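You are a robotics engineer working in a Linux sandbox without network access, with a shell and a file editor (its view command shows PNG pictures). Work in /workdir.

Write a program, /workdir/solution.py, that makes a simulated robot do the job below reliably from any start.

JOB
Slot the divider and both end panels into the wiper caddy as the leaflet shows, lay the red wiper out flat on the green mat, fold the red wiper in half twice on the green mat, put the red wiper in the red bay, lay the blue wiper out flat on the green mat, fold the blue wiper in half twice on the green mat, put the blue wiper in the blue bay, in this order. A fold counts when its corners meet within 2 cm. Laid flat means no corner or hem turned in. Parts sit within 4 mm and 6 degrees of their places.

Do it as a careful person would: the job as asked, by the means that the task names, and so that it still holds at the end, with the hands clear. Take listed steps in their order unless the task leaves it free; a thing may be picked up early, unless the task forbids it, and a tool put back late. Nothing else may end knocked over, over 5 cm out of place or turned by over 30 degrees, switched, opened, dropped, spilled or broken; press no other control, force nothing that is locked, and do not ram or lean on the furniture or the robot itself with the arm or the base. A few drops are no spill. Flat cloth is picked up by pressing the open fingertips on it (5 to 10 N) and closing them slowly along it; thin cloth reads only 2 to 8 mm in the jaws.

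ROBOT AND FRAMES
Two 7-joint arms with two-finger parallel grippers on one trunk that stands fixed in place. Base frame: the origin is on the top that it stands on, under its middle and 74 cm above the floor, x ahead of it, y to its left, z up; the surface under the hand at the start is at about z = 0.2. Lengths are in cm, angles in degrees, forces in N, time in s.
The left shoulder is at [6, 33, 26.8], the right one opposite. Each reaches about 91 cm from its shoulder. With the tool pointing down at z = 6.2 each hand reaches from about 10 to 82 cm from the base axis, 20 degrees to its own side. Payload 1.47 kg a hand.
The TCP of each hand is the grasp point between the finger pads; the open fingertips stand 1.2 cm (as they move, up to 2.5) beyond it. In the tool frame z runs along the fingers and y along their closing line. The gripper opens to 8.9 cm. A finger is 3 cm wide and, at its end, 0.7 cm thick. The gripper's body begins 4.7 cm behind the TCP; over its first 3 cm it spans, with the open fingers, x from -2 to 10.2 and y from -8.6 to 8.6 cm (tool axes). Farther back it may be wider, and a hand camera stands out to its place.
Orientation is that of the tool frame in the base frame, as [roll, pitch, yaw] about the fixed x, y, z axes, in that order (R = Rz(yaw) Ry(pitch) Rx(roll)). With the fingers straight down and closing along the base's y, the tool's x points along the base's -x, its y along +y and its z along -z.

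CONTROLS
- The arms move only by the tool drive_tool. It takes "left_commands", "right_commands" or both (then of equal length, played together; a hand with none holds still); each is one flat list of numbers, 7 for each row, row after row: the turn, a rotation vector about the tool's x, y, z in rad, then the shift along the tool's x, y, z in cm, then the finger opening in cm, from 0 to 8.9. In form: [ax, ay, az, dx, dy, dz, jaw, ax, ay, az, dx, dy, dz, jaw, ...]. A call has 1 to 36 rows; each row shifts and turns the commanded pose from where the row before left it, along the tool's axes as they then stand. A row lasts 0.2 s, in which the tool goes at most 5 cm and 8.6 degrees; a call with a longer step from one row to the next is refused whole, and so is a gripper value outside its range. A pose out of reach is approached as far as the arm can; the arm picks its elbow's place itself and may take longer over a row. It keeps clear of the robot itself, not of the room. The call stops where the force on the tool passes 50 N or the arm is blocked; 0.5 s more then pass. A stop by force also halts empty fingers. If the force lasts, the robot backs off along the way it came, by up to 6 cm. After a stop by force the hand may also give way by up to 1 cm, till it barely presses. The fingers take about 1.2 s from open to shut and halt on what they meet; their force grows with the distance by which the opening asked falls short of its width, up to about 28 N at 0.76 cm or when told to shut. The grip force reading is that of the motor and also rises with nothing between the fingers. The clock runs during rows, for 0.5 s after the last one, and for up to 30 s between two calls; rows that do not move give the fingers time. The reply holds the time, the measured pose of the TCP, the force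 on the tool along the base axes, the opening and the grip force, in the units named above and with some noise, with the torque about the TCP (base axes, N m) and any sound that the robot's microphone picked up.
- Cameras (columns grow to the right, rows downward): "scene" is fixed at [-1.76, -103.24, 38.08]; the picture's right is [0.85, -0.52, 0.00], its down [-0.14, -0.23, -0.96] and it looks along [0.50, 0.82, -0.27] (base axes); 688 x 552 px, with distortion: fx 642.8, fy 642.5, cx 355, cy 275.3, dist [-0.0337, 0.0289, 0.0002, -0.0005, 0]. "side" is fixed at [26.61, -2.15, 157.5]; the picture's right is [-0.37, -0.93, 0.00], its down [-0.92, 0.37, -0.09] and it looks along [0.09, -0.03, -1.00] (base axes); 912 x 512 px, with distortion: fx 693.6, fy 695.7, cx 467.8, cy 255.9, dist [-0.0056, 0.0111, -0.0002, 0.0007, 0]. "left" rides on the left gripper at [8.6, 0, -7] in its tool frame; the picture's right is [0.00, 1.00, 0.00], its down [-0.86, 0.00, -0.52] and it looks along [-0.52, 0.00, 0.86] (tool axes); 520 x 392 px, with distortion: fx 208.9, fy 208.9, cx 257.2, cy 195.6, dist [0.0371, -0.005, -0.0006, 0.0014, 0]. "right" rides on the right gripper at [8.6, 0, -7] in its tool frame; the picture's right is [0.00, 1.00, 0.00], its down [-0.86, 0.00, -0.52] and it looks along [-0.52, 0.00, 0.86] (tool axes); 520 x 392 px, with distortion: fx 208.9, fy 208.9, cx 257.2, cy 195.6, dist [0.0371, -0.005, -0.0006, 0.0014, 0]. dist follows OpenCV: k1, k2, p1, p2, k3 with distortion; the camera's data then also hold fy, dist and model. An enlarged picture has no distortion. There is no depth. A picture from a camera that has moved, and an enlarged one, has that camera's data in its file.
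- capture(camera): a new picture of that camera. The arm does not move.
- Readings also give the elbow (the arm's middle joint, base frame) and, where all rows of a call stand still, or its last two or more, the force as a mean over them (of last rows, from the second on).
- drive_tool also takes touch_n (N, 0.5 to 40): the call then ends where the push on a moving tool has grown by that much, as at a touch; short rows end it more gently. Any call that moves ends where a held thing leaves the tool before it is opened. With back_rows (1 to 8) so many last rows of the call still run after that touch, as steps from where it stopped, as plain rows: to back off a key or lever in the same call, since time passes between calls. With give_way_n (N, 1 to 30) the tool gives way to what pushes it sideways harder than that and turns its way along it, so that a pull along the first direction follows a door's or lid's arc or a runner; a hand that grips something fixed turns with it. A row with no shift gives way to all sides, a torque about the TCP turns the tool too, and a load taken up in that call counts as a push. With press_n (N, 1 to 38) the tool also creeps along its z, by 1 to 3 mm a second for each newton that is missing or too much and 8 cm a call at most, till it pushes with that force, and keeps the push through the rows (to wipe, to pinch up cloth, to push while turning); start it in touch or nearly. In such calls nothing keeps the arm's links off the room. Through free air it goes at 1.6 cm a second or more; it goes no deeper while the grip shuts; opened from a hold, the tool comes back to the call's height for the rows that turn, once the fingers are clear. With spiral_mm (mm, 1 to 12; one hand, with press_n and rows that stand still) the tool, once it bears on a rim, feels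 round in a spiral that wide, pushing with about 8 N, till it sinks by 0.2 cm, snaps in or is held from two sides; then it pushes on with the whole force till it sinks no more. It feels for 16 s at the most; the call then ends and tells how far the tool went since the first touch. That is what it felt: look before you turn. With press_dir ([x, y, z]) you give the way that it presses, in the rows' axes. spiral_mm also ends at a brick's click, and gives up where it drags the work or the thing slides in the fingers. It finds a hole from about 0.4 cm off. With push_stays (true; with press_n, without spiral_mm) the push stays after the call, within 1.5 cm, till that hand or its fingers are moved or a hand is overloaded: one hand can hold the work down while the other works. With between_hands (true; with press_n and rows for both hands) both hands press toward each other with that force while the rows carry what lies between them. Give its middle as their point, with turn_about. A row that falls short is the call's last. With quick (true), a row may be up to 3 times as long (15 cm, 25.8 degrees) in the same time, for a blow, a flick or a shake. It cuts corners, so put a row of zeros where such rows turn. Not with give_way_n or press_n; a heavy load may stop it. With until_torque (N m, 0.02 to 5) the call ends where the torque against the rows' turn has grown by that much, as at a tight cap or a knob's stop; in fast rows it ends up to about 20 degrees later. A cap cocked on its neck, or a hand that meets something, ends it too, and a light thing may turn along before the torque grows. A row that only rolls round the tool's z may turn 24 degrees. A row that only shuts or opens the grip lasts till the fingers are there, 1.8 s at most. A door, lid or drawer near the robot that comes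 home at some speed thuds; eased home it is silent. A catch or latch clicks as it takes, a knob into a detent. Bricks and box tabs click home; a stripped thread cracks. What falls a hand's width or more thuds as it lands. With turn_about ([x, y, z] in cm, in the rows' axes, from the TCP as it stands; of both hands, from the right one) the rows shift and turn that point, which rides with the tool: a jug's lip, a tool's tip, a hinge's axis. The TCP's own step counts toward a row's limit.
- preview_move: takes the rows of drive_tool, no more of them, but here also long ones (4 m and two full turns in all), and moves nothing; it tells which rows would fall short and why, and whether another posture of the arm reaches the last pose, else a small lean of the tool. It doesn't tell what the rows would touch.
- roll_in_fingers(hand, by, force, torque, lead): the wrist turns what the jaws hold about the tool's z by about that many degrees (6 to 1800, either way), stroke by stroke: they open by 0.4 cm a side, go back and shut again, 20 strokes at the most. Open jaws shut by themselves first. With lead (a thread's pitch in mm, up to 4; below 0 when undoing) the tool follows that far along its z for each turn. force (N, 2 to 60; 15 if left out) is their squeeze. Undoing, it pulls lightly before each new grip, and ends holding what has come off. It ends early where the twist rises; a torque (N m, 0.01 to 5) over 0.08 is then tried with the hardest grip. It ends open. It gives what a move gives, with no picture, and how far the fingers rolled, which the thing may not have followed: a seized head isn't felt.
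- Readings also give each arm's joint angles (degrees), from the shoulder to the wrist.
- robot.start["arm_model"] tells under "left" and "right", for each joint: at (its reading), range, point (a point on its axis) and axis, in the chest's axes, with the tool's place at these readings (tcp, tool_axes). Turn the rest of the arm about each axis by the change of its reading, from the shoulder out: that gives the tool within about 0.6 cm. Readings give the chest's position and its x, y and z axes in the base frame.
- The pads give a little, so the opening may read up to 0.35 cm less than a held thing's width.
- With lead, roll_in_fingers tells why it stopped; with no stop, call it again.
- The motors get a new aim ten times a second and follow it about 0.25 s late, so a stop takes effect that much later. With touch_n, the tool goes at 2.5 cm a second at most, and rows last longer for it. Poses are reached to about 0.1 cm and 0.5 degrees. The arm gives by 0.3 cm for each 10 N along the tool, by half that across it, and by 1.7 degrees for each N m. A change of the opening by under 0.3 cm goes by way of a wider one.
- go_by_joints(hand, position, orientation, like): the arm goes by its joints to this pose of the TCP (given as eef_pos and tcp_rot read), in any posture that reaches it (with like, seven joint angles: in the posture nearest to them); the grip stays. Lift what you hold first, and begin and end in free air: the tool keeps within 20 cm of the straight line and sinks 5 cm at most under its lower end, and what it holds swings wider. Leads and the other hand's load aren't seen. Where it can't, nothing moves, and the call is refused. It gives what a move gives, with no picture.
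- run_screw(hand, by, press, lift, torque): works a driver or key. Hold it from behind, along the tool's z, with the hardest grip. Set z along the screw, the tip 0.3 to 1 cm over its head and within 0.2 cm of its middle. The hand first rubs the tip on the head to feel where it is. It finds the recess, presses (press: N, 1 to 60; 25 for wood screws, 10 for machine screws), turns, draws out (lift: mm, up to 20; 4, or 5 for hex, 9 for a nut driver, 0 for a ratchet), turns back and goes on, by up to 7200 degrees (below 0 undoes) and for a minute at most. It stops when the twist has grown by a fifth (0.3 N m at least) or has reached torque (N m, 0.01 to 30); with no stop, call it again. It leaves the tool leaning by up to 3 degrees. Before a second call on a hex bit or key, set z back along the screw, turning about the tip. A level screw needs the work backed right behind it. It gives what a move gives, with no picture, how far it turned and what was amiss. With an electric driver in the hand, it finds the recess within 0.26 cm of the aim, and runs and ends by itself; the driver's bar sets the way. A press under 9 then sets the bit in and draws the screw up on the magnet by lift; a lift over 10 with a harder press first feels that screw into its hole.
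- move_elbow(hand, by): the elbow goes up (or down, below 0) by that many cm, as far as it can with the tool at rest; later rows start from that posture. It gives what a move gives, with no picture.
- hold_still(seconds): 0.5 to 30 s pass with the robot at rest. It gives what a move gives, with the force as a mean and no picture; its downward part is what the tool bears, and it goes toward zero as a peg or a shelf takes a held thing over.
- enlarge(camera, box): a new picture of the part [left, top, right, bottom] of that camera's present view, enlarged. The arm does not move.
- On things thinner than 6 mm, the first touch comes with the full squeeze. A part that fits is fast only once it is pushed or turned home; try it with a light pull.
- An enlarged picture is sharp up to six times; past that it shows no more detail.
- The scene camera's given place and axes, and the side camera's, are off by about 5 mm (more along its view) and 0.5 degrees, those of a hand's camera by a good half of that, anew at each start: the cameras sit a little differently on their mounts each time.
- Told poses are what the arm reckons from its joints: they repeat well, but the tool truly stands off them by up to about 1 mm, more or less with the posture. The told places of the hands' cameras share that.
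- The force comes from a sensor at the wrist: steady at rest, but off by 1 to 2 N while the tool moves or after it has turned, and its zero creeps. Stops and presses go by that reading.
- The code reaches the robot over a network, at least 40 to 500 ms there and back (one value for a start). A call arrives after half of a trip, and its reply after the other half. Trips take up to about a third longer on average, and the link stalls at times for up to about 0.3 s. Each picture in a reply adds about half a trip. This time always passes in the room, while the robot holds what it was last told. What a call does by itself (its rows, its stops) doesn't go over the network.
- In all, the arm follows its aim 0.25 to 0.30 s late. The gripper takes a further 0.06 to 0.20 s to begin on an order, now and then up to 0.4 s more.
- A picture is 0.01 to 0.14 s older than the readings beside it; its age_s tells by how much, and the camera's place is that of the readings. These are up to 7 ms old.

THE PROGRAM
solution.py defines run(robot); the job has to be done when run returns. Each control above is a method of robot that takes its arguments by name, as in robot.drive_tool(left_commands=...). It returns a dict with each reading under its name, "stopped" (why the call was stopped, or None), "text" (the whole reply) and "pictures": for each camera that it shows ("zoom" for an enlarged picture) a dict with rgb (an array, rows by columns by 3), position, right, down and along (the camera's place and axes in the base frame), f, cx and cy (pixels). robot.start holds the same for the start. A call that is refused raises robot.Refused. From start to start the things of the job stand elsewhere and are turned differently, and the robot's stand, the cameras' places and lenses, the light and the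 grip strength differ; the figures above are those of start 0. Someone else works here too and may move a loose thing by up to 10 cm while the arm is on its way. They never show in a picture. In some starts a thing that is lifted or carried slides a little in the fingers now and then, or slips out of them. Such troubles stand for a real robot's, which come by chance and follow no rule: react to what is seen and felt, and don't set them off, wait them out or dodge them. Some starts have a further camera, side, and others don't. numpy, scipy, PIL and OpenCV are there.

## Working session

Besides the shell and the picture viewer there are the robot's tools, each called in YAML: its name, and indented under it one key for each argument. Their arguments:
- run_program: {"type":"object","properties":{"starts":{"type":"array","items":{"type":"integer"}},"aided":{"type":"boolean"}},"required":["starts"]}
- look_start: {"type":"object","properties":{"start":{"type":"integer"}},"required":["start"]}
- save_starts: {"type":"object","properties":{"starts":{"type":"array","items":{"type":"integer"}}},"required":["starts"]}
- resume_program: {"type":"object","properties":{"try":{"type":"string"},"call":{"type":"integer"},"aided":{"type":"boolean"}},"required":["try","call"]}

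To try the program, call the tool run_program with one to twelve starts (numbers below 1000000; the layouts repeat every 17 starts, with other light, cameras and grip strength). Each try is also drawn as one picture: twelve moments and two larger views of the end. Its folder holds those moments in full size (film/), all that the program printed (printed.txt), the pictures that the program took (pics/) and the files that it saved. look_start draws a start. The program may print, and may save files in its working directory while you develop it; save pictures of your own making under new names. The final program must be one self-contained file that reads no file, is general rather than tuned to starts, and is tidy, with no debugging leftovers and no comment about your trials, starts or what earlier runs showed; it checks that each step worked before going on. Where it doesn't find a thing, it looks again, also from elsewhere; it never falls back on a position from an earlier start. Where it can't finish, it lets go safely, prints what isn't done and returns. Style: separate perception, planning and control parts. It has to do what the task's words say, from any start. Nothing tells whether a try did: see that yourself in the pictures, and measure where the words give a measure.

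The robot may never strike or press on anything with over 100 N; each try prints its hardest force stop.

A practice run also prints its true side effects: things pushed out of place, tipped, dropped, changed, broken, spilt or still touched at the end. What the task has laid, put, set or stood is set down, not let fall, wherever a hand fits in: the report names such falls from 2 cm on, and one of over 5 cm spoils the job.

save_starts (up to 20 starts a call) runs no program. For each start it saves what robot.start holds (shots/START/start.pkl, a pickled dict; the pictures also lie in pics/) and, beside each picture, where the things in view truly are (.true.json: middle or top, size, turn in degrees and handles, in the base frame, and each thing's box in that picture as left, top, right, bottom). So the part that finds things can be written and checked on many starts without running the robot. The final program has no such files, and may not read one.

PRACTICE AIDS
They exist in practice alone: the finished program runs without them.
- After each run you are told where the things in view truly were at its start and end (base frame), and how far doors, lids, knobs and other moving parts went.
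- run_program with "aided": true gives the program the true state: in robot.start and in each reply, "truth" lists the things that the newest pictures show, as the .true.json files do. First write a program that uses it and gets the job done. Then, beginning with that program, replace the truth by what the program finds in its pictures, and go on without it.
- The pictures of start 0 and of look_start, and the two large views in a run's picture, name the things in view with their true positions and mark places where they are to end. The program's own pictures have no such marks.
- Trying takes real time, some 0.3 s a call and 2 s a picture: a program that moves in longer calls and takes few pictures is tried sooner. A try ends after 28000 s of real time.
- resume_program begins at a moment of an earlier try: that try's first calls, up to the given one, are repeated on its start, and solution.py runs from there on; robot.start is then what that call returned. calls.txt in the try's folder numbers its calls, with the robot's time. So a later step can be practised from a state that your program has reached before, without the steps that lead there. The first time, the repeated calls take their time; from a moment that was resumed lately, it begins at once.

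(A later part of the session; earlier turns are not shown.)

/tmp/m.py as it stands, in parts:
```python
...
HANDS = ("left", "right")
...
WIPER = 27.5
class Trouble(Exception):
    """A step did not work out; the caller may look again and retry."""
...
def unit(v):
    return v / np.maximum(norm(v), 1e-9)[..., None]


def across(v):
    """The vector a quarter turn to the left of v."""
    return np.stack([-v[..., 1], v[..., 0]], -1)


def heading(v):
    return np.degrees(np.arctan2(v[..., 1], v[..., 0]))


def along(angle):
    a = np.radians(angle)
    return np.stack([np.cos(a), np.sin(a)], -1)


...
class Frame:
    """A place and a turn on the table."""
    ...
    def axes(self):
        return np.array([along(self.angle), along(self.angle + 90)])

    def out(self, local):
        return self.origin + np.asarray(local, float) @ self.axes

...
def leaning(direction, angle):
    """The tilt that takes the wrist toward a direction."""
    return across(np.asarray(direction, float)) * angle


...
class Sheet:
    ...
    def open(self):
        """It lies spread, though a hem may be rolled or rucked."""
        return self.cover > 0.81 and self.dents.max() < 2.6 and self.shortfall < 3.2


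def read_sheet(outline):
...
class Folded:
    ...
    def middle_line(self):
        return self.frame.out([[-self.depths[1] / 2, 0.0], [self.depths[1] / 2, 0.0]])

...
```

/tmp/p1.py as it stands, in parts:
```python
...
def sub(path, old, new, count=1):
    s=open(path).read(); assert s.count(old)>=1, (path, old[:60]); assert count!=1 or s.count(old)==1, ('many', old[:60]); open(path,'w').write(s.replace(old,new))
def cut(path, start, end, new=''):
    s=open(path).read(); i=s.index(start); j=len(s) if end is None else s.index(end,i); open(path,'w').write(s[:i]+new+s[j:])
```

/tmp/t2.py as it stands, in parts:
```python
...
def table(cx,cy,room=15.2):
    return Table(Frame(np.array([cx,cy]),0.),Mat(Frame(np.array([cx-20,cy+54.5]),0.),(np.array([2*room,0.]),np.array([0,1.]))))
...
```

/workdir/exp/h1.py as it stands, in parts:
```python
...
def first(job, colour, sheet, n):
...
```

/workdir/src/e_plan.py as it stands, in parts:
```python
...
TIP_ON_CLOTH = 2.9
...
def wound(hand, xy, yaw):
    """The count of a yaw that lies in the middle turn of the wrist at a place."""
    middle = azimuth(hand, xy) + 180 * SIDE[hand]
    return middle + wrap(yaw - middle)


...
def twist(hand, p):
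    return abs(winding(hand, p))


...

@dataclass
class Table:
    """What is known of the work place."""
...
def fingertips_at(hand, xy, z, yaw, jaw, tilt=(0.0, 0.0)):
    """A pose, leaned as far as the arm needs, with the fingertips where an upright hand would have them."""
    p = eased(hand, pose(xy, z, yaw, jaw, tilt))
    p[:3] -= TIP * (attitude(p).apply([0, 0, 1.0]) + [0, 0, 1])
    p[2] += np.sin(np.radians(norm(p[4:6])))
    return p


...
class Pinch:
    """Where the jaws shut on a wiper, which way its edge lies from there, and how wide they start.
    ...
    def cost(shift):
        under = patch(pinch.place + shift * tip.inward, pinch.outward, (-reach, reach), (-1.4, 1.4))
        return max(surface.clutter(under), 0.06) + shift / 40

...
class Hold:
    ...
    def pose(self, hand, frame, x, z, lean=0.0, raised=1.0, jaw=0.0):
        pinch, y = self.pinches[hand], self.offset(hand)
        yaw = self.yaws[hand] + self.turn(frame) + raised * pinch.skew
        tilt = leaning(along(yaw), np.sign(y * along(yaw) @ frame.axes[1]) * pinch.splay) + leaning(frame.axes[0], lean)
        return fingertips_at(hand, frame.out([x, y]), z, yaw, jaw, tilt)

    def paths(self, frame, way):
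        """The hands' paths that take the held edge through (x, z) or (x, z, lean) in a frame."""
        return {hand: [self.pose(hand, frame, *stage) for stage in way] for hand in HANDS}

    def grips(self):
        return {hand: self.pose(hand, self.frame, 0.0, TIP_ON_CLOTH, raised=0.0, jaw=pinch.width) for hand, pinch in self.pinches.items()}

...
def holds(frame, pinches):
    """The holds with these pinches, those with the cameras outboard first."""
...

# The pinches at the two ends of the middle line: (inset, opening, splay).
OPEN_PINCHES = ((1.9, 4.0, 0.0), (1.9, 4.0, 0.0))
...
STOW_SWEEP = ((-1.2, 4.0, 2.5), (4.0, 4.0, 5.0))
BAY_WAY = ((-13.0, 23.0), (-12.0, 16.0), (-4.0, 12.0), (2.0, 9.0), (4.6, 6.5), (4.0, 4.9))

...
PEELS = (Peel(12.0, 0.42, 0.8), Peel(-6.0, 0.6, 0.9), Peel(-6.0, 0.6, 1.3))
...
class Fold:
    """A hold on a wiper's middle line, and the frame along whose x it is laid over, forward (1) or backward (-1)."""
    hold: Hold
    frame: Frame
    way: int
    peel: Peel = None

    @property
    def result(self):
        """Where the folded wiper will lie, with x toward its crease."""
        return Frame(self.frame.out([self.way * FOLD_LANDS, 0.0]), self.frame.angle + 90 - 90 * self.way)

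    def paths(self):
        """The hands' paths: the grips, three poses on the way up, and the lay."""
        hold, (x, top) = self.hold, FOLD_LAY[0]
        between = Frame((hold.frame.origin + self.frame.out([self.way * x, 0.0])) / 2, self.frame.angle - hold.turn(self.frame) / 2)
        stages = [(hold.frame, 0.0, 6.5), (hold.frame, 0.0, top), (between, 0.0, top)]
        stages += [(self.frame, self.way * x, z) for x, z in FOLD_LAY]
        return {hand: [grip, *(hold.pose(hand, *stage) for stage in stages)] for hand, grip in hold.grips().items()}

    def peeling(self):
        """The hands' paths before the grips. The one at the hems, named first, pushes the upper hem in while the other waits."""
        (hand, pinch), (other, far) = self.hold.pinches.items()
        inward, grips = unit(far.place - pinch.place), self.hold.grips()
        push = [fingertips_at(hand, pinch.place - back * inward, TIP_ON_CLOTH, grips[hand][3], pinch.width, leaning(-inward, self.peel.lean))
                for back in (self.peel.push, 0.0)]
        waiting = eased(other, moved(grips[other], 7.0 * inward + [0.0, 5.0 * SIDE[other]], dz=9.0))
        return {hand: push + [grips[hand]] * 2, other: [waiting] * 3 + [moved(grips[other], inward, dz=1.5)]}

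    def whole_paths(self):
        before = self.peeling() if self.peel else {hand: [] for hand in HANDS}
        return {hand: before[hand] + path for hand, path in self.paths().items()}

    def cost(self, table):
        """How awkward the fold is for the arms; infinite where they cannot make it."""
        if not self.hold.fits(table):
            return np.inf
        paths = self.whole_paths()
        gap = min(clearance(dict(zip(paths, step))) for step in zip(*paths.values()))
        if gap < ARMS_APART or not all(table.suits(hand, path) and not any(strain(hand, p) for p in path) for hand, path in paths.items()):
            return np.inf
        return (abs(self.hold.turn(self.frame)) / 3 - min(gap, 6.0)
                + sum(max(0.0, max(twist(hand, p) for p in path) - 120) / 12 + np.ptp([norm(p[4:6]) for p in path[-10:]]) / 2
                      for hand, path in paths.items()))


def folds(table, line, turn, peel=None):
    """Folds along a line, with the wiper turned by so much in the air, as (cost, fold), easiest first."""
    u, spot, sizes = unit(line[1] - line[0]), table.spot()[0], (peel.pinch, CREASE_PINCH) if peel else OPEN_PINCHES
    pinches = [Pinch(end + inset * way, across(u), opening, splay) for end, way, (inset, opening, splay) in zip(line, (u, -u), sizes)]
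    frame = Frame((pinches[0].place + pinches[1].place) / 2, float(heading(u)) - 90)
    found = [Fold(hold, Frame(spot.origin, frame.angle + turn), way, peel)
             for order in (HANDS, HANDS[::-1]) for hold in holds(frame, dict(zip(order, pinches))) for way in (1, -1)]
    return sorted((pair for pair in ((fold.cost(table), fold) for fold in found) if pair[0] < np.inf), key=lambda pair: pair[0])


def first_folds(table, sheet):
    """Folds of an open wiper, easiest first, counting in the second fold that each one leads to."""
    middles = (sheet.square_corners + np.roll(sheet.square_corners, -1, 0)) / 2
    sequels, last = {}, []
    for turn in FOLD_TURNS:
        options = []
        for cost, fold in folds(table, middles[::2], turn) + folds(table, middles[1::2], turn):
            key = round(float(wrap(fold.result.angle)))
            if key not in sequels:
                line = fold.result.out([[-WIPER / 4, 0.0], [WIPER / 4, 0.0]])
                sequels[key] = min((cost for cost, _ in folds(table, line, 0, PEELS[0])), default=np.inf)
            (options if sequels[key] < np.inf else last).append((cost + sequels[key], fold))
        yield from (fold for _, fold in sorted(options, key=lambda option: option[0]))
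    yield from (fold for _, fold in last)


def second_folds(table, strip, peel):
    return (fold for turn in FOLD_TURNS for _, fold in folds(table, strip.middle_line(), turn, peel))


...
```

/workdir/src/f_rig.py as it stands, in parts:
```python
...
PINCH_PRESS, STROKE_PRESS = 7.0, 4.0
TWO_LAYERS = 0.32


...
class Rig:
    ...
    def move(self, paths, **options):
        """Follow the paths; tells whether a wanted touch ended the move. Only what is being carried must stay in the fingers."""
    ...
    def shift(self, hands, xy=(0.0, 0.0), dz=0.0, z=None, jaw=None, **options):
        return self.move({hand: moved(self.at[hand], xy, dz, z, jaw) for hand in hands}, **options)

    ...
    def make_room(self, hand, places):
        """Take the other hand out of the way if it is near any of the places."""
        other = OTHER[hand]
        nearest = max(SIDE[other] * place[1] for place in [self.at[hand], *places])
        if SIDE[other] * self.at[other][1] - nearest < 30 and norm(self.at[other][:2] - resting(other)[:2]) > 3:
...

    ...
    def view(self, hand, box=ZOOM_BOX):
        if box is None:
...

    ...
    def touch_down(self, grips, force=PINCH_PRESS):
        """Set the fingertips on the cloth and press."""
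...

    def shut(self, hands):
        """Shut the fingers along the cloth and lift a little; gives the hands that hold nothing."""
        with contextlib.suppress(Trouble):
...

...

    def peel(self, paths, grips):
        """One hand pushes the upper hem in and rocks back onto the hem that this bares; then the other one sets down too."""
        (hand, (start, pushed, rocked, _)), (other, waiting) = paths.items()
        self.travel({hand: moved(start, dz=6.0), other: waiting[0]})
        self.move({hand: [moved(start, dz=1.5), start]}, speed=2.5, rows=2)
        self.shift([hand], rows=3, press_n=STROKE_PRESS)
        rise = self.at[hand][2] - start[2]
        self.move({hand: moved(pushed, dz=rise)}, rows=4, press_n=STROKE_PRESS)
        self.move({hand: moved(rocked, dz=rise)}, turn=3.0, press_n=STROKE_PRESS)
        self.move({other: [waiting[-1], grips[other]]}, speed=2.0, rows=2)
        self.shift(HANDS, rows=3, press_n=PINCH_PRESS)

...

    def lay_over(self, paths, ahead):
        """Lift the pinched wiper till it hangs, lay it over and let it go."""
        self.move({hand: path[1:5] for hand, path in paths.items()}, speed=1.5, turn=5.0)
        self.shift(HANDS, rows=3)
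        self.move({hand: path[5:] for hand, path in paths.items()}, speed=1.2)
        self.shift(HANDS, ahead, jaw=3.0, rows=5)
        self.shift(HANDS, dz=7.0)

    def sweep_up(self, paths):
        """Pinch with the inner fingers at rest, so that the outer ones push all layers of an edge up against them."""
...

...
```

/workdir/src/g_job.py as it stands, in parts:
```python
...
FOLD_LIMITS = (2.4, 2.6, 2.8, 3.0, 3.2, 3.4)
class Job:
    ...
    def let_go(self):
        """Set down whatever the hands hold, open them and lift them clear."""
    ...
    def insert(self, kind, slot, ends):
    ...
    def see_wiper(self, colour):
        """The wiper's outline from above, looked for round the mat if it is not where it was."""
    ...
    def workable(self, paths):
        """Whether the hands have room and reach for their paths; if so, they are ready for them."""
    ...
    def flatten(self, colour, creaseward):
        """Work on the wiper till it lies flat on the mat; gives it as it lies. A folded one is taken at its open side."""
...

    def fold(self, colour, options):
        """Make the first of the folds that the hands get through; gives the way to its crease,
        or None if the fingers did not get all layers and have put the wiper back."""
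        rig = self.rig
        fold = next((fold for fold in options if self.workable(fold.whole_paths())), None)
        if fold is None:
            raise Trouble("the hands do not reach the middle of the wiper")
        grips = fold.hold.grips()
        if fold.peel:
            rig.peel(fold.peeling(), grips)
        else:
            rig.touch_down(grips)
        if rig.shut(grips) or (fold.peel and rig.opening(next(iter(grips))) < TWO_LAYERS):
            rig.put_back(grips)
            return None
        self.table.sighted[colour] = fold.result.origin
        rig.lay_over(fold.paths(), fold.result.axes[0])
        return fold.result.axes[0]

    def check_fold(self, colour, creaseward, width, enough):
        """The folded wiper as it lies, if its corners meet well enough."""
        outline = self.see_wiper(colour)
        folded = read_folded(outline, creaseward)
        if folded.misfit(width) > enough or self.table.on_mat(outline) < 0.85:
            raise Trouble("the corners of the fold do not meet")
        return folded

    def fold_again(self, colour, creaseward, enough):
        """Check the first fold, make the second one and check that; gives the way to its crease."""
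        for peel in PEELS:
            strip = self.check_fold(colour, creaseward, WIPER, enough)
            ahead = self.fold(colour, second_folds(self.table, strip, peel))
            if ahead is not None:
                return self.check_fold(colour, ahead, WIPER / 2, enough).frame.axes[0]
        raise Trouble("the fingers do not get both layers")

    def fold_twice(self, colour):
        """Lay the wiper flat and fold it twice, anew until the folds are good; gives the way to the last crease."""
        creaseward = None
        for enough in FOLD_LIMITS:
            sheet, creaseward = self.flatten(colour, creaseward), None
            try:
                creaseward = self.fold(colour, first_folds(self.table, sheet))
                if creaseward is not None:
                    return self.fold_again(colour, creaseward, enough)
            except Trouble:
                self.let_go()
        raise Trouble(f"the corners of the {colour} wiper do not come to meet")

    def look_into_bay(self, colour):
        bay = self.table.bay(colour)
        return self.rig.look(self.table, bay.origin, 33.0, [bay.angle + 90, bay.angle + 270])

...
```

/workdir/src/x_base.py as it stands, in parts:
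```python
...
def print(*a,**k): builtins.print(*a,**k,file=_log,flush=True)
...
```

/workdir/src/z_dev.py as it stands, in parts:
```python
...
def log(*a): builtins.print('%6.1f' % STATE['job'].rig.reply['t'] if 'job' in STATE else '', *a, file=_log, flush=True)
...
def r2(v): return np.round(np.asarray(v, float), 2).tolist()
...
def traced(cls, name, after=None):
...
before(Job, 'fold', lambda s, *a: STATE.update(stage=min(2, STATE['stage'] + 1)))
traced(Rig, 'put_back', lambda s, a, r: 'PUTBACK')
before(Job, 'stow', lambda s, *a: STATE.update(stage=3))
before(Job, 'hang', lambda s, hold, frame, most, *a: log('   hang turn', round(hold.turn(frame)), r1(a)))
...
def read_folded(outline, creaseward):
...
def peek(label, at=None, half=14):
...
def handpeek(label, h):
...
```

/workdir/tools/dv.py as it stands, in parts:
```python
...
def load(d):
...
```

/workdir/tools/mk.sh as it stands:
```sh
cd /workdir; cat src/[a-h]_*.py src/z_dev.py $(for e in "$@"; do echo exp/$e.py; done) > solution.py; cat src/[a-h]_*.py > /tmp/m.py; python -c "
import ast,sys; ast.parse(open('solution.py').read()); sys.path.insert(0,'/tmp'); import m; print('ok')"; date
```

View /workdir/v/a.png

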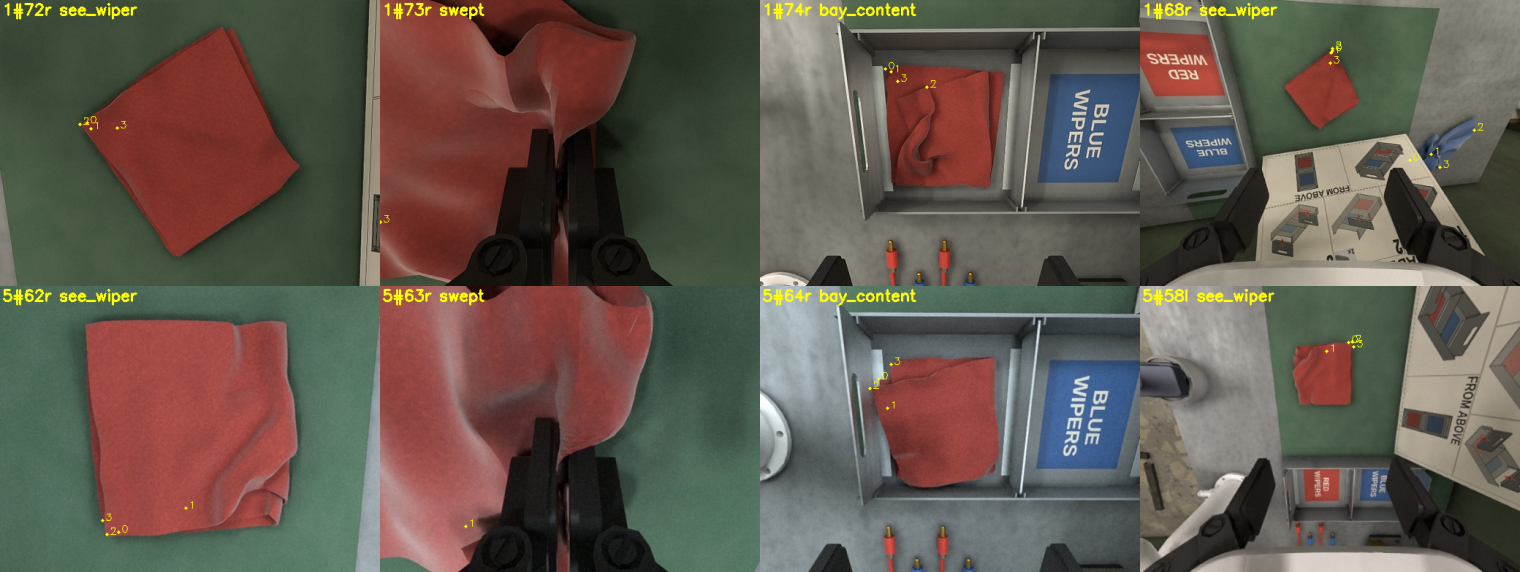

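```bash
cd /workdir; cat > tools/f1.py <<'E'
import sys,re,glob,ast,numpy as np
for d in sorted(glob.glob(f'/workdir/runs/{sys.argv[1]}*')):
    for l in open(d+'/log.txt'):
        m=re.search(r'folded1 #(\d+) misfit ([\d.]+) depths (\[.*?\]) widths (\[.*?\]) ang (\S+) true (\[\[.*\]\])',l)
        if m:
            C=np.array(ast.literal_eval(m[6])); out=[]
            for s in (-1,1):
                P=C[np.sign(C[:,1])==s]
                if len(P)==2:
                    P=P[np.argsort(P[:,2])]; out.append(f"lo{P[0].tolist()} up{P[1].tolist()}")
            print(d.split('start')[1],'#'+m[1],m[3],m[5],*out)
E
python tools/f1.py 041 | tr -d ','; python tools/dv.py 4 380 /workdir/runs/041_start0:32,34 /workdir/runs/041_start3:33,51 /workdir/runs/041_start5:52 /workdir/runs/041_start7:45 /workdir/runs/041_start12:30,51
```

```text
0 #32 [13.8 13.8 13.8] -92.6 lo[-6.5 -13.9 0.3] up[-6.5 -13.9 1.1] lo[-6.5 13.7 0.3] up[-6.5 13.0 1.7]
1 #46 [15.0 13.7 13.8] -152.8 lo[-4.3 -13.2 0.6] up[-7.0 -11.9 1.0] lo[-4.7 14.5 1.5] up[-6.4 14.0 1.9]
1 #64 [13.8 13.8 13.6] 31.1 lo[-6.7 -13.8 0.3] up[-6.5 -13.5 0.5] lo[-5.5 12.9 0.9] up[-6.5 13.8 1.5]
12 #30 [13.1 13.9 13.7] -91.8 lo[-5.0 -14.2 0.3] up[-6.2 -13.1 0.6] lo[-6.5 13.4 0.5] up[-6.3 14.0 0.8]
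12 #51 [13.4 13.7 13.8] -87.5 lo[-6.1 -13.8 0.3] up[-5.7 -12.9 1.5] lo[-6.0 13.4 1.4] up[-6.4 13.2 1.5]
3 #33 [14.0 13.8 13.9] -91.2 lo[-6.2 -13.7 0.3] up[-6.2 -13.8 0.6] lo[-6.1 13.9 0.3] up[-6.2 13.4 0.4]
3 #51 [13.9 13.8 13.5] 91.1 lo[-6.8 -13.7 0.4] up[-6.8 -13.8 1.0] lo[-6.8 14.0 0.3] up[-6.4 13.4 1.4]
3 #63 [13.9 13.9 13.9] 91.1 lo[-7.1 -13.7 0.3] up[-7.1 -13.3 0.7] lo[-6.7 13.7 0.3] up[-6.9 13.8 0.4]
4 #33 [13.9 13.7 13.8] 92.3 lo[-6.2 -13.8 0.3] up[-6.4 -13.1 0.5] lo[-6.2 13.3 0.3] up[-6.5 13.4 0.4]
4 #59 [13.7 13.8 14.1] -92.4 lo[-6.5 -13.7 1.1] up[-6.0 -12.6 2.4] lo[-6.4 13.6 0.7] up[-6.6 13.8 1.0]
4 #69 [12.2 14.0 15.1] -93.7 lo[-6.0 -13.7 0.4] up[-5.3 -15.1 0.7] lo[-7.6 12.6 0.4] up[-4.1 13.0 1.6]
5 #52 [13.8 13.4 13.9] -90.7 lo[-6.1 -14.0 0.3] up[-6.3 -13.4 0.3] lo[-6.2 12.8 0.3] up[-6.1 13.5 2.1]
7 #45 [13.7 13.6 13.9] 92.1 lo[-5.7 -12.3 1.0] up[-5.9 -13.4 2.6] lo[-6.4 14.1 0.4] up[-6.3 13.4 1.4]
7 #53 [13.8 14.0 13.9] 92.2 lo[-6.3 -13.8 0.5] up[-6.3 -13.3 1.1] lo[-6.0 13.6 0.3] up[-6.2 14.0 1.3]
9 #33 [13.8 13.8 13.8] 0.1 lo[-6.0 -13.9 0.3] up[-6.4 -13.7 0.6] lo[-6.5 13.4 0.5] up[-6.1 13.6 1.3]
9 #45 [13.8 13.8 13.7] -7.7 lo[-6.3 -14.0 0.3] up[-6.4 -14.0 0.5] lo[-6.4 13.6 0.7] up[-5.9 13.5 1.4]
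8
```

View /workdir/v/a.png

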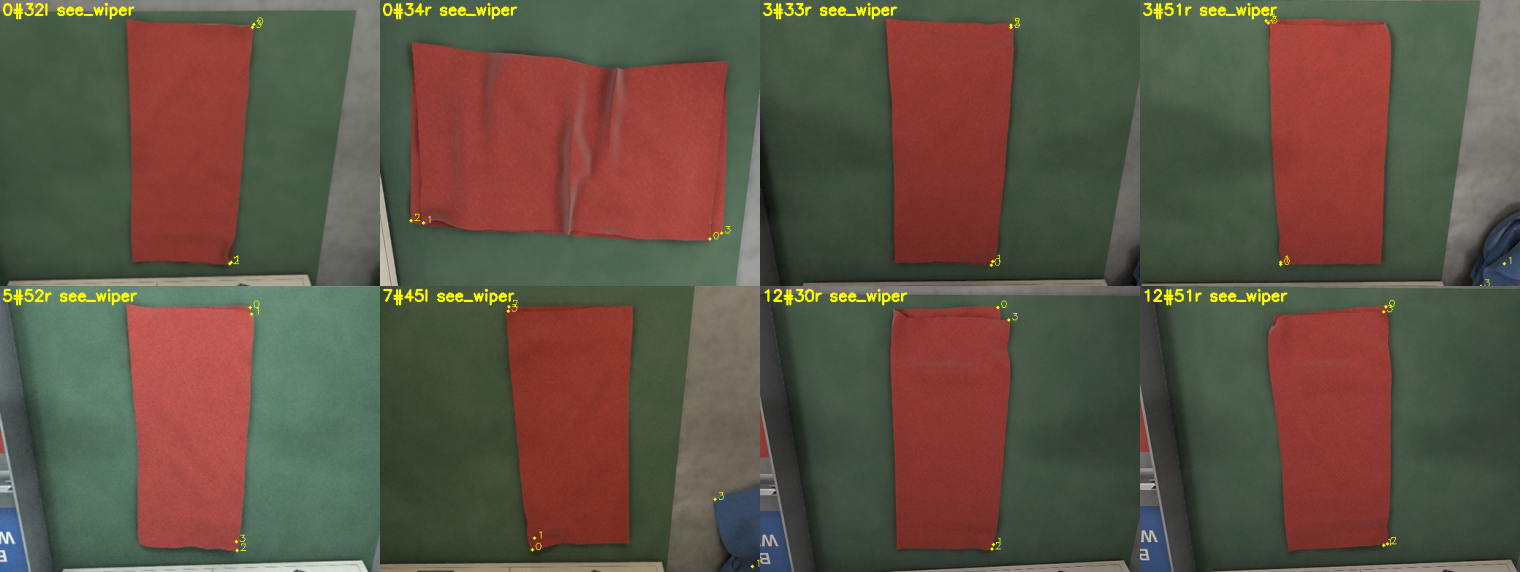

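```bash
cd /workdir; cat > tools/cz.py <<'E'
import sys,pickle,numpy as np
np.set_printoptions(precision=2,suppress=True)
d,t0,t1=sys.argv[1],float(sys.argv[2]),float(sys.argv[3]); hs=sys.argv[4:]
for tag,o,r in pickle.load(open(f'/workdir/runs/{d}/calls.pkl','rb')):
    if t0<=r['t']<=t1: print(r['t'],tag,o,*[f"{h[0]} {np.array(r[h+'_eef_pos'])} rot {np.array(r[h+'_tcp_rot'])} F {np.array(r[h+'_force'])} M {np.array(r[h+'_moment'])} o {r[h+'_opening']}" for h in hs])
E
python tools/cz.py 041_start1 1077 1088 right; python tools/cz.py 041_start3 1176 1184 right;  python tools/cz.py 041_start3 504 512 right; python tools/cz.py 041_start3 1124 1134 right left | cut -c1-260; grep -n "stow\|sweep" NOTES* 2>/dev/null | head
```

```text
1077.8 stow {} r [41.48 18.02  8.96] rot [-177.3    0.1   33.8] F [0.2 0.  0.2] M [0.   0.03 0.  ] o 5.15
1079.4 stow {} r [41.56 18.06  2.99] rot [-177.3    0.1   33.8] F [0.  0.3 0.6] M [-0.06  0.    0.  ] o 5.15
1080.8 stow {'press_n': 7.0} r [41.56 18.15  2.7 ] rot [-177.1   -0.1   33.8] F [-0.8 -2.   6.5] M [0.   0.13 0.03] o 5.24
1083.8 stow {'press_n': 7.0} r [40.43 20.02  3.04] rot [-175.7    0.    33.6] F [ 1.1 -4.3  7.9] M [-0.08  0.04 -0.02] o 0.47
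1085.0 stow {} r [40.43 20.02  3.05] rot [-175.7    0.    33.6] F [ 0.9 -4.3  7.8] M [-0.08  0.07 -0.02] o 0.47
1087.6 stow {} r [40.27 20.1   3.78] rot [-175.7    0.    33.5] F [-0.1 -0.4  1.1] M [-0.02  0.   -0.02] o 0.43
1176.0 stow {} r [28.15  0.18  8.92] rot [-177.7   -0.3  -87.1] F [ 0.1  0.4 -0.2] M [-0.07  0.    0.02] o 5.15
1177.5 stow {} r [28.1   0.21  2.92] rot [-177.7   -0.2  -87.1] F [-0.1  0.2 -0.4] M [-0.03 -0.01  0.01] o 5.15
1178.8 stow {'press_n': 7.0} r [28.22  0.26  2.59] rot [-177.3    0.   -87.1] F [-1.2 -2.7 10.2] M [-0.13  0.08  0.03] o 5.26
1181.6 stow {'press_n': 7.0} r [30.43  0.37  3.  ] rot [-175.6    0.1  -86.4] F [-3.1  0.5  5.8] M [-0.1   0.09  0.03] o 1.09
1182.6 stow {} r [30.43  0.37  3.  ] rot [-175.6    0.1  -86.4] F [-3.4  0.3  6. ] M [-0.07  0.07  0.04] o 1.09
1183.9 stow {} r [30.53  0.27  3.95] rot [-175.1    0.2  -86.6] F [0.2 0.3 0.1] M [-0.05  0.04  0.01] o 1.05
508.8 fold {'press_n': 7.0} r [49.34 -0.32  2.81] rot [179.8   0.2 179.1] F [-0.5 -2.2  6.8] M [ 0.19  0.07 -0.01] o 0.23
509.9 fold {} r [49.34 -0.32  2.81] rot [179.8   0.2 179.1] F [-0.4 -2.2  6.7] M [0.18 0.09 0.  ] o 0.23
511.1 fold {} r [49.09 -0.41  3.5 ] rot [180.   -0.1 179.1] F [ 0.7 -1.4 -1. ] M [0.2  0.09 0.01] o 0.23
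1124.1 fold {'press_n': 7.0} r [37.04 -3.51  2.99] rot [-180.   24.  -89.] F [-1.5 -3.   5.6] M [-0.12  0.03  0.  ] o 4.21 l [36.81  8.69  2.75] rot [-180.    3.   91.] F [-1.3  2.9  8.7] M [ 0.15  0.14 -0.01] o 4.25
1133.4 fold {'press_n': 7.0} r [36.99 -3.37  3.07] rot [180.   24.4 -88.9] F [-3.1 -0.4  8. ] M [-0.04  0.04 -0.02] o 0.47 l [36.92  8.6   2.85] rot [179.7   3.   91.3] F [1.7 0.1 5.7] M [ 0.01 -0.06  0.  ] o 0.74
```

```bash
cd /workdir; grep -E "swept" runs/041_start3/log.txt | cut -c1-40; python tools/dv.py 4 380 /workdir/runs/041_start3:64,69-71 /workdir/runs/041_start9:50,55-57; ls old | tail -20 | tr '\n' ' '; ls exp | tr '\n' ' '
```

```text
1183.9    peek swept #70 TRUE [[42.3, -6
8
src_026 src_027 src_028 src_029 src_029pre src_030 src_031 src_031a src_038 src_041 e1.py e10.py e11.py e12.py e13.py e14.py e15.py e16.py e2.py e3.py e4.py e5.py e6.py e7.py e8.py e9.py f1.py f2.py f3.py f4.py g1.py g2.py h1.py k1.py m1.py m2.py m3.py m4.py m5.py m6.py n1.py n2.py p1.py r13.py 
```

View /workdir/v/a.png

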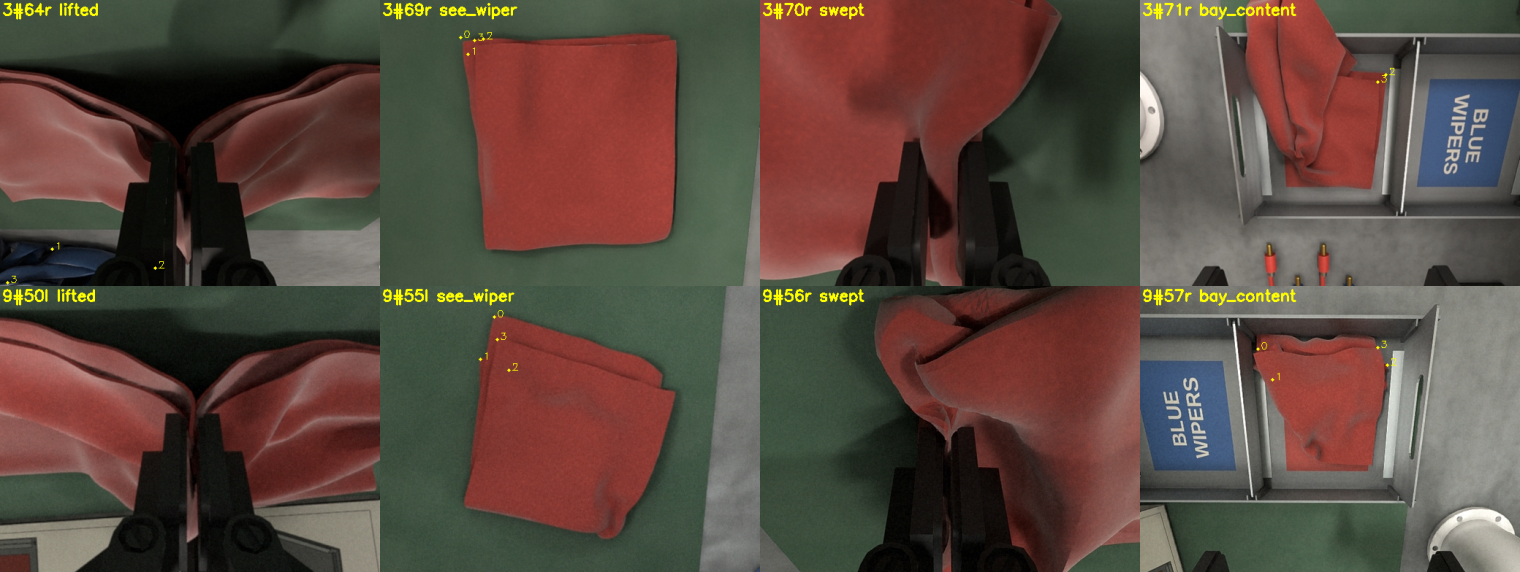

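```bash
cd /workdir; cat /tmp/p1.py | head -20; cat > /tmp/q1.py <<'E'
import sys; sys.path.insert(0,'/tmp')
from p1 import *
P='src/e_plan.py'
cut(P,'# The pinches at the two ends','BAY_WAY =','''# Fingertips take only the layer that they touch. So the first fold leaves the upper layer short by a margin,
# and for the second one a leaning hand takes the hem that this bares.
MARGIN = 0.9

# The pinches at the two ends of the middle line, for the first and the second fold: (inset, opening, splay).
OPEN_PINCHES = ((1.9, 4.0, 0.0), (1.9, 4.0, 0.0))
STRIP_PINCHES = ((1.5, 4.0, 18.0), (1.7, 4.0, 9.0))

# A sweep gathers an edge against the inner finger: (outer finger, inner finger, roll), measured in from that edge.
STOW_SWEEP = ((-0.9, 2.8, 6.5), (2.8, 2.8, 11.0))
''')
cut(P,'@dataclass\nclass Peel:','@dataclass\nclass Fold:','')
sub(P,"    way: int\n    peel: Peel = None\n","    way: int\n")
cut(P,'    def peeling(self):','    def cost(self, table):','')
sub(P,"paths = self.whole_paths()","paths = self.paths()")
sub(P,"for p in path[-10:]]) / 2","for p in path]) / 2")
cut(P,'def folds(table, line, turn, peel=None):','def first_folds','''def folds(table, line, turn, sizes, margin=0.0):
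    """Folds along a line, with the wiper turned by so much in the air, as (cost, fold), easiest first."""
    u, spot, found = unit(line[1] - line[0]), table.spot()[0], []
    for way in (1, -1):
        pinches = [Pinch(end + inset * inward + way * margin / 2 * across(u), across(u), opening, splay)
                   for end, inward, (inset, opening, splay) in zip(line, (u, -u), sizes)]
        frame = Frame((pinches[0].place + pinches[1].place) / 2, float(heading(u)) - 90)
        found += [Fold(hold, Frame(spot.origin, frame.angle + turn), way)
                  for order in (HANDS, HANDS[::-1]) for hold in holds(frame, dict(zip(order, pinches)))]
    return sorted((pair for pair in ((fold.cost(table), fold) for fold in found) if pair[0] < np.inf), key=lambda pair: pair[0])


''')
sub(P,"folds(table, middles[::2], turn) + folds(table, middles[1::2], turn):","(pair for k in (0, 1) for pair in folds(table, middles[k::2], turn, OPEN_PINCHES, MARGIN)):")
sub(P,"folds(table, line, 0, PEELS[0])","folds(table, line, 0, STRIP_PINCHES)")
sub(P,"def second_folds(table, strip, peel):","def second_folds(table, strip):")
sub(P,"strip.middle_line(), turn, peel))","strip.middle_line(), turn, STRIP_PINCHES))")
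R='src/f_rig.py'
cut(R,'    def peel(self','    def lay_over(','')
sub(R,"TWO_LAYERS = 0.32\n","")
J='src/g_job.py'
cut(J,'    def fold(self, colour, options):','    def check_fold','''    def fold(self, colour, options):
        """Make the first of the folds that the hands get through; gives the way to its crease."""
        rig = self.rig
        fold = next((fold for fold in options if self.workable(fold.paths())), None)
        if fold is None:
            raise Trouble("the hands do not reach the middle of the wiper")
        rig.touch_down(fold.hold.grips())
        if rig.shut(HANDS):
            raise Trouble("the pinch missed the cloth")
        self.table.sighted[colour] = fold.result.origin
        rig.lay_over(fold.paths(), fold.result.axes[0])
        return fold.result.axes[0]

''')
cut(J,'    def fold_again(','    def look_into_bay','''    def fold_twice(self, colour):
        """Lay the wiper flat and fold it twice, anew until the folds are good; gives the way to the last crease."""
        creaseward = None
        for enough in FOLD_LIMITS:
            sheet, creaseward = self.flatten(colour, creaseward), None
            try:
                creaseward = self.fold(colour, first_folds(self.table, sheet))
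                strip = self.check_fold(colour, creaseward, WIPER, enough)
                creaseward = self.fold(colour, second_folds(self.table, strip))
                return self.check_fold(colour, creaseward, WIPER / 2, enough).frame.axes[0]
            except Trouble:
                self.let_go()
        raise Trouble(f"the corners of the {colour} wiper do not come to meet")

''')
sub('src/z_dev.py',"traced(Rig, 'put_back', lambda s, a, r: 'PUTBACK')\n","")
E
python /tmp/q1.py; cat > exp/n3.py <<'E'
def fold2(job):
    sheet = read_sheet(job.see_wiper('red'))
    ahead = job.fold('red', first_folds(job.table, sheet))
    ahead = job.fold('red', second_folds(job.table, read_folded(job.see_wiper('red'), ahead)))
    return ahead
def carry(job, ahead, sweep_, way_=((-8.0, 16.0), (-4.0, 12.0), (2.0, 8.0), (4.6, 5.5), (5.5, 4.2))):
    rig = job.rig; k = read_folded(job.see_wiper('red'), ahead); crease = Frame(k.middle_line()[1], k.frame.angle + 180); out = -along(crease.angle); hand = 'right'
    yaw = min((wound(hand, crease.origin, heading(out) + f) for f in (90, -90)), key=lambda y: twist(hand, pose(crease.origin, 0, y, 0)))
    sweep = [fingertips_at(hand, crease.out([(o + i) / 2, 0.0]), TIP_ON_CLOTH, yaw, i - o, leaning(out, r)) for o, i, r in sweep_]
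    rig.make_room(hand, sweep); rig.sweep_up({hand: sweep}); log('SWEEP', sweep_, r2(rig.opening(hand))); handpeek('swept', hand)
    rig.move({hand: [fingertips_at(hand, crease.out([sweep_[-1][0] - s, 0.0]), z, yaw, 0.0) for s, z in ((0.5, 6.0), (-3.0, 14.0), (-4.0, 21.0))]}, speed=2.0); rig.shift([hand], rows=3)
    peek('hang', half=12); v = STATE.get('tag'); STATE['tag'] = 'hang'; rig.view(hand, None); STATE['tag'] = v
    f = Frame(k.frame.origin, k.frame.angle)
    rig.move({hand: [fingertips_at(hand, f.out([s, 0.0]), z, yaw, 0.0) for s, z in way_]}, speed=1.2)
    rig.shift([hand], 1.2 * out, jaw=3.0, rows=5); rig.shift([hand], dz=8.0)
    return out
def experiment(job):
    ahead = fold2(job)
    ahead = carry(job, ahead, ((-0.9, 2.8, 6.5), (2.8, 2.8, 11.0)))
    ahead = carry(job, ahead, ((-0.9, 2.0, 8.0), (2.0, 2.0, 14.0)))
    read_folded(job.see_wiper('red'), ahead)
E
sh tools/mk.sh exp/r13.py exp/n3.py 2>&1 | tail -3; cat tools/mk.sh; python tools/fp.py | tail -20
```

```text
import re
def sub(path, old, new, count=1):
    s=open(path).read(); assert s.count(old)>=1, (path, old[:60]); assert count!=1 or s.count(old)==1, ('many', old[:60]); open(path,'w').write(s.replace(old,new))
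def cut(path, start, end, new=''):
    s=open(path).read(); i=s.index(start); j=len(s) if end is None else s.index(end,i); open(path,'w').write(s[:i]+new+s[j:])
cat: exp/exp/n3.py.py: No such file or directory
ok
cd /workdir; cat src/[a-h]_*.py src/z_dev.py $(for e in "$@"; do echo exp/$e.py; done) > solution.py; cat src/[a-h]_*.py > /tmp/m.py; python -c "
import ast,sys; ast.parse(open('solution.py').read()); sys.path.insert(0,'/tmp'); import m; print('ok')"; date
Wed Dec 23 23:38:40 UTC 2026Traceback (most recent call last):
  File "/workdir/tools/fp.py", line 11, in <module>
    g=next(second_folds(tb,Folded(f.result,np.array([13.75]*3),None),PEELS[0]),None)
                                                                     ^^^^^
NameError: name 'PEELS' is not defined
```

```bash
cd /workdir; sed -i 's/,PEELS\[0\])/)/; s/whole_paths/paths/g' tools/fp.py; python tools/fp.py | tail -18 | cut -c1-150; sh tools/mk.sh r13 n3
```

```text
36.5 -51 -90/t0/c-1 -180/t0/c1 (7, 6) 0.4s | 36.5 -51 172/t-16/c5 -98/t0/c-4 (7, 7) 1.1s | 36.5 -51 -102/t0/c-2 -12/t0/c0 (7, 6) 0.4s | 
36.5 -31 -90/t0/c-4 -180/t0/c0 (6, 6) 0.5s | 36.5 -31 -172/t0/c-5 98/t0/c-3 (6, 6) 0.4s | 36.5 -31 168/t0/c-6 -102/t0/c-2 (6, 6) 0.4s | 
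36.5 -11 -164/t16/c10 106/t0/c-3 (8, 7) 0.5s | 36.5 -11 -172/t0/c2 98/t0/c-4 (6, 5) 0.3s | 36.5 -11 -160/t32/c17 110/t0/c-3 (8, 7) 0.4s | 
41.5 -46 90/t0/c-2 -180/t0/c-1 (7, 5) 0.3s | 41.5 -46 -172/t0/c-6 98/t0/c-1 (7, 6) 0.3s | 41.5 -46 168/t0/c-6 -102/t0/c-2 (7, 5) 0.3s | 
41.5 -41 90/t0/c-2 -180/t0/c-1 (6, 5) 0.3s | 41.5 -41 -172/t0/c-6 98/t0/c-2 (6, 6) 0.3s | 41.5 -41 168/t0/c-6 -102/t0/c-2 (6, 5) 0.3s | 
41.5 -36 90/t0/c-2 -180/t0/c-1 (6, 5) 0.3s | 41.5 -36 -172/t0/c-6 98/t0/c-2 (6, 6) 0.3s | 41.5 -36 168/t0/c-6 -102/t0/c-2 (6, 5) 0.3s | 
41.5 -31 -90/t0/c-2 -180/t0/c-1 (6, 6) 0.3s | 41.5 -31 -172/t0/c-6 98/t0/c-2 (6, 6) 0.3s | 41.5 -31 168/t0/c-6 -102/t0/c-2 (6, 6) 0.2s | 
41.5 -26 -90/t0/c-2 -180/t0/c-1 (6, 6) 0.3s | 41.5 -26 -172/t0/c-5 98/t0/c-3 (6, 6) 0.3s | 41.5 -26 168/t0/c-6 -102/t0/c-1 (6, 6) 0.3s | 
41.5 -16 90/t0/c3 0/t0/c-2 (7, 6) 0.3s | 41.5 -16 -172/t0/c-4 98/t0/c-3 (7, 6) 0.4s | 41.5 -16 -86/t16/c10 4/t0/c-2 (7, 6) 0.5s | 
41.5 -6 -164/t16/c4 106/t0/c-3 (6, 6) 0.3s | 41.5 -6 -172/t0/c-3 98/t0/c-2 (6, 6) 0.2s | 41.5 -6 -160/t32/c12 110/t0/c-2 (8, 8) 0.4s | 
ok
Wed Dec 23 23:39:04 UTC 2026
```

resume_program:
  try: "032_start13"
  call: 206
  aided: true

```text
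start 13: the program ran to its end; ended at 434 s after 23 calls; force stops 0; side effects: none; picture: runs/042_start13/film.png
truly, at the start (base frame, cm): caddy end panel middle [15.7, -15.3, 4.3], turned -69.0 degrees; caddy divider middle [30.0, -14.8, 2.7], turned -59.0 degrees; caddy end panel middle [43.6, -18.2, 4.5], turned -58.0 degrees; red wiper middle [23.5, 27.7, 1.9], its own corners [[31.8, 20.2, 0.1], [28.6, 28.7, 0.1], [21.9, 35.6, 0.2], [25.2, 19.2, 0.4]], 21% lying open; green mat top [47.3, -19.0, 0.2], turned 90.0 degrees; red bay top [32.6, -41.0, 0.6], turned 90.0 degrees; blue wiper middle [51.0, 30.5, 1.6], its own corners [[53.9, 23.8, 0.1], [52.4, 30.8, 0.1], [49.4, 43.8, 0.1], [48.9, 27.7, 5.7]], 22% lying open; blue bay top [50.4, -41.0, 0.6], turned 90.0 degrees; wiper caddy middle [41.5, -41.0, 3.0], turned -90.0 degrees; wiper caddy leaflet middle [62.8, -8.8, 13.5], turned -89.0 degrees; red hose plug middle [32.2, -58.6, 0.8], turned 0.0 degrees
truly, at the end (base frame, cm): caddy end panel middle [41.4, -60.7, 4.3], turned -70.0 degrees; caddy divider middle [29.7, -63.0, 2.4], turned -56.0 degrees; caddy end panel middle [24.4, -67.2, 1.0], turned -49.0 degrees; red wiper middle [34.7, -1.9, 0.5], its own corners [[20.2, -13.5, 0.4], [47.7, -14.5, 0.3], [48.5, 9.8, 0.3], [21.7, 11.0, 0.9]], 90% lying open; green mat top [47.3, -19.0, 0.2], turned 90.0 degrees; red bay top [32.6, -41.0, 0.6], turned 90.0 degrees; blue wiper middle [51.0, 30.5, 1.6], its own corners [[53.9, 23.8, 0.1], [52.4, 30.8, 0.1], [49.4, 43.8, 0.1], [48.9, 27.7, 5.7]], 22% lying open; blue bay top [50.4, -41.0, 0.6], turned 90.0 degrees; blue hose plug middle [36.6, -64.1, 0.8], turned 0.0 degrees; red hose plug middle [33.8, -58.4, 0.8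], turned 6.0 degrees; yellow hose plug middle [40.2, -70.6, 0.8], turned 0.0 degrees; red hose plug middle [21.8, -59.3, 0.8], turned -150.0 degrees; wiper caddy middle [41.5, -41.0, 3.0], turned -90.0 degrees
Stopped: the pinch missed the cloth. Not done: experiment.
```

```bash
cd /workdir; grep -E "folded|empty_h|SWEEP|TROUB|Error|peek|lifted|end;" runs/042_start13/log.txt | cut -c1-260; python tools/dv.py 4 380 /workdir/runs/042_start13:1-40
```

```text
 423.1   empty_handed l ok 0.24; r MISS 0.00;
 423.1   TROUBLE in fold the pinch missed the cloth
 433.8 end; real 104
2
```

```bash
cd /workdir; cut -c1-220 runs/042_start13/log.txt; python tools/cz.py 042_start13 405 424 right left | cut -c1-260; python tools/cz.py 041_start2 1170 1184 right left | cut -c1-260; tail -3 runs/042_start13/printed.txt; python tools/dv.py 2 600 /workdir/runs/042_start13:1-2
```

```text
 392.1   see_wiper #2 l cover 1.010 fault 0.5 dent [0.2, 0.3, 0.5, 0.2] ruck [0.0, 0.01, 0.0, 0.0] curl [0.1, 0.1, 0.5, 0.1] mat 0.98
         TRUE [[21.2, -16.4, 0.5], [48.7, -15.6, 0.4], [48.3, 11.5, 0.3], [21.1, 11.4, 1.1]] open 1.0 top 1.1 sides [27.5, 27.1, 27.2, 27.8] max 38.9
 392.1 > fold red
 393.8       joints l [67.4, -11.0, -11.0, 110.0, -2.0, 80.8, -135.8] 4.6s
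 398.4       joints r [-32.1, -28.4, -5.3, 125.1, -2.5, 83.0, -117.8] 5.2s
 421.5       ! stopped in row 3 (right hand): the held thing left the tool; the commanded pose is now the measured one
 423.1   empty_handed l ok 0.24; r MISS 0.00;
 423.1   TROUBLE in fold the pinch missed the cloth
 423.1 > let_go
 433.8 end; real 104
409.6 fold {} r [22.82 -2.76  8.82] rot [-179.9    0.  -178.6] F [-3.5 -0.5  4.3] M [ 0.06 -0.71 -0.04] o 3.96 l [46.74 -2.06  8.78] rot [ 179.8    0.  -178.7] F [ 1.2  2.3 -0.5] M [-0.33  0.25 -0.01] o 4.0
411.1 fold {} r [22.81 -2.75  2.88] rot [-180.     0.  -178.6] F [-3.1 -0.1  4.6] M [ 0.01 -0.65 -0.05] o 3.96 l [46.72 -2.07  2.9 ] rot [ 179.8    0.1 -178.7] F [1.6 1.9 0.1] M [-0.28  0.29  0.  ] o 4.0
412.4 fold {'press_n': 7.0} r [22.81 -2.73  2.81] rot [-180.     0.  -178.6] F [-3.8 -1.2  8.4] M [-0.02 -0.62 -0.02] o 3.96 l [46.74 -2.09  2.68] rot [ 179.8    0.1 -178.7] F [-1.6  4.1  8. ] M [-0.14  0.36  0.01] o 4.08
420.4 fold {'press_n': 7.0} r [22.88 -2.71  2.96] rot [ 179.9    0.1 -178.5] F [-1.8  0.8  7. ] M [-0.03 -0.65 -0.04] o 0.76 l [46.84 -2.35  2.74] rot [-179.7    0.2 -178.3] F [1.4 2.2 8.2] M [-0.28  0.32 -0.01] o 0.24
421.5 fold {} r [22.88 -2.71  2.97] rot [ 179.9    0.1 -178.5] F [-1.7  0.7  7.2] M [-0.02 -0.64 -0.04] o 0.76 l [46.84 -2.35  2.74] rot [-179.8    0.2 -178.3] F [1.4 2.3 8.3] M [-0.3   0.32 -0.01] o 0.24
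423.1 fold {} r [22.8  -2.75  4.07] rot [-180.     0.  -178.5] F [-3.1  0.1  4.4] M [-0.02 -0.66 -0.04] o 0.0 l [46.69 -2.11  3.47] rot [ 180.    -0.1 -178.3] F [1.7 2.  0.2] M [-0.31  0.32  0.  ] o 0.24
424.0 let_go {'touch_n': 6.0} r [22.81 -2.76  4.06] rot [-180.     0.  -178.5] F [-3.1  0.2  4.2] M [-0.03 -0.65 -0.04] o 0.0 l [46.69 -2.11  3.37] rot [ 180.    -0.1 -178.3] F [0.2 0.3 0.2] M [-0.03  0.06  0.  ] o 0.24
1173.7 fold {} r [48.66 18.82  8.94] rot [179.9   0.  178.1] F [ 1.  -3.5 -0.2] M [0.54 0.13 0.01] o 3.96 l [24.67 19.67  8.84] rot [-179.9    0.   178.3] F [-1.9  2.8 -2.2] M [-0.48 -0.32 -0.05] o 3.96
1175.3 fold {} r [48.67 18.82  2.97] rot [179.9   0.1 178.1] F [ 1.2 -3.5 -0.4] M [0.53 0.16 0.02] o 3.96 l [24.72 19.72  2.92] rot [-179.9    0.   178.3] F [-1.8  2.9 -2. ] M [-0.48 -0.32 -0.04] o 3.96
1176.6 fold {'press_n': 7.0} r [48.68 18.91  2.76] rot [-180.     0.1  178. ] F [-0.7 -6.7  6.3] M [ 0.36  0.14 -0.02] o 4.05 l [24.76 19.58  2.79] rot [-180.    -0.1  178.3] F [-14.9   5.9  37.5] M [-0.34 -0.04  0.05] o 3.99
1178.9 fold {'press_n': 7.0} r [48.71 19.    2.93] rot [179.9   0.2 177.9] F [ 0.5 -3.5  1.2] M [0.56 0.16 0.01] o 1.77 l [24.73 19.63  3.  ] rot [-179.8   -0.2  178.2] F [-1.2  2.2  0.6] M [-0.45 -0.28 -0.04] o 1.77
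1182.0 fold {} r [48.71 19.01  2.88] rot [179.9   0.2 177.9] F [ 1.  -4.2  1.7] M [0.55 0.2  0.02] o 0.24 l [24.73 19.61  2.89] rot [-180.    -0.3  178.3] F [-1.7  2.6 -2.2] M [-0.45 -0.29 -0.04] o 0.0
1183.2 fold {} r [48.7  18.95  3.94] rot [179.9   0.2 177.9] F [ 1.1 -3.6 -0.6] M [0.55 0.17 0.02] o 0.24 l [24.72 19.61  4.05] rot [-180.    -0.3  178.3] F [-2.1  3.1 -2.1] M [-0.52 -0.36 -0.05] o 0.0
Stopped: the pinch missed the cloth. Not done: experiment.
2
```

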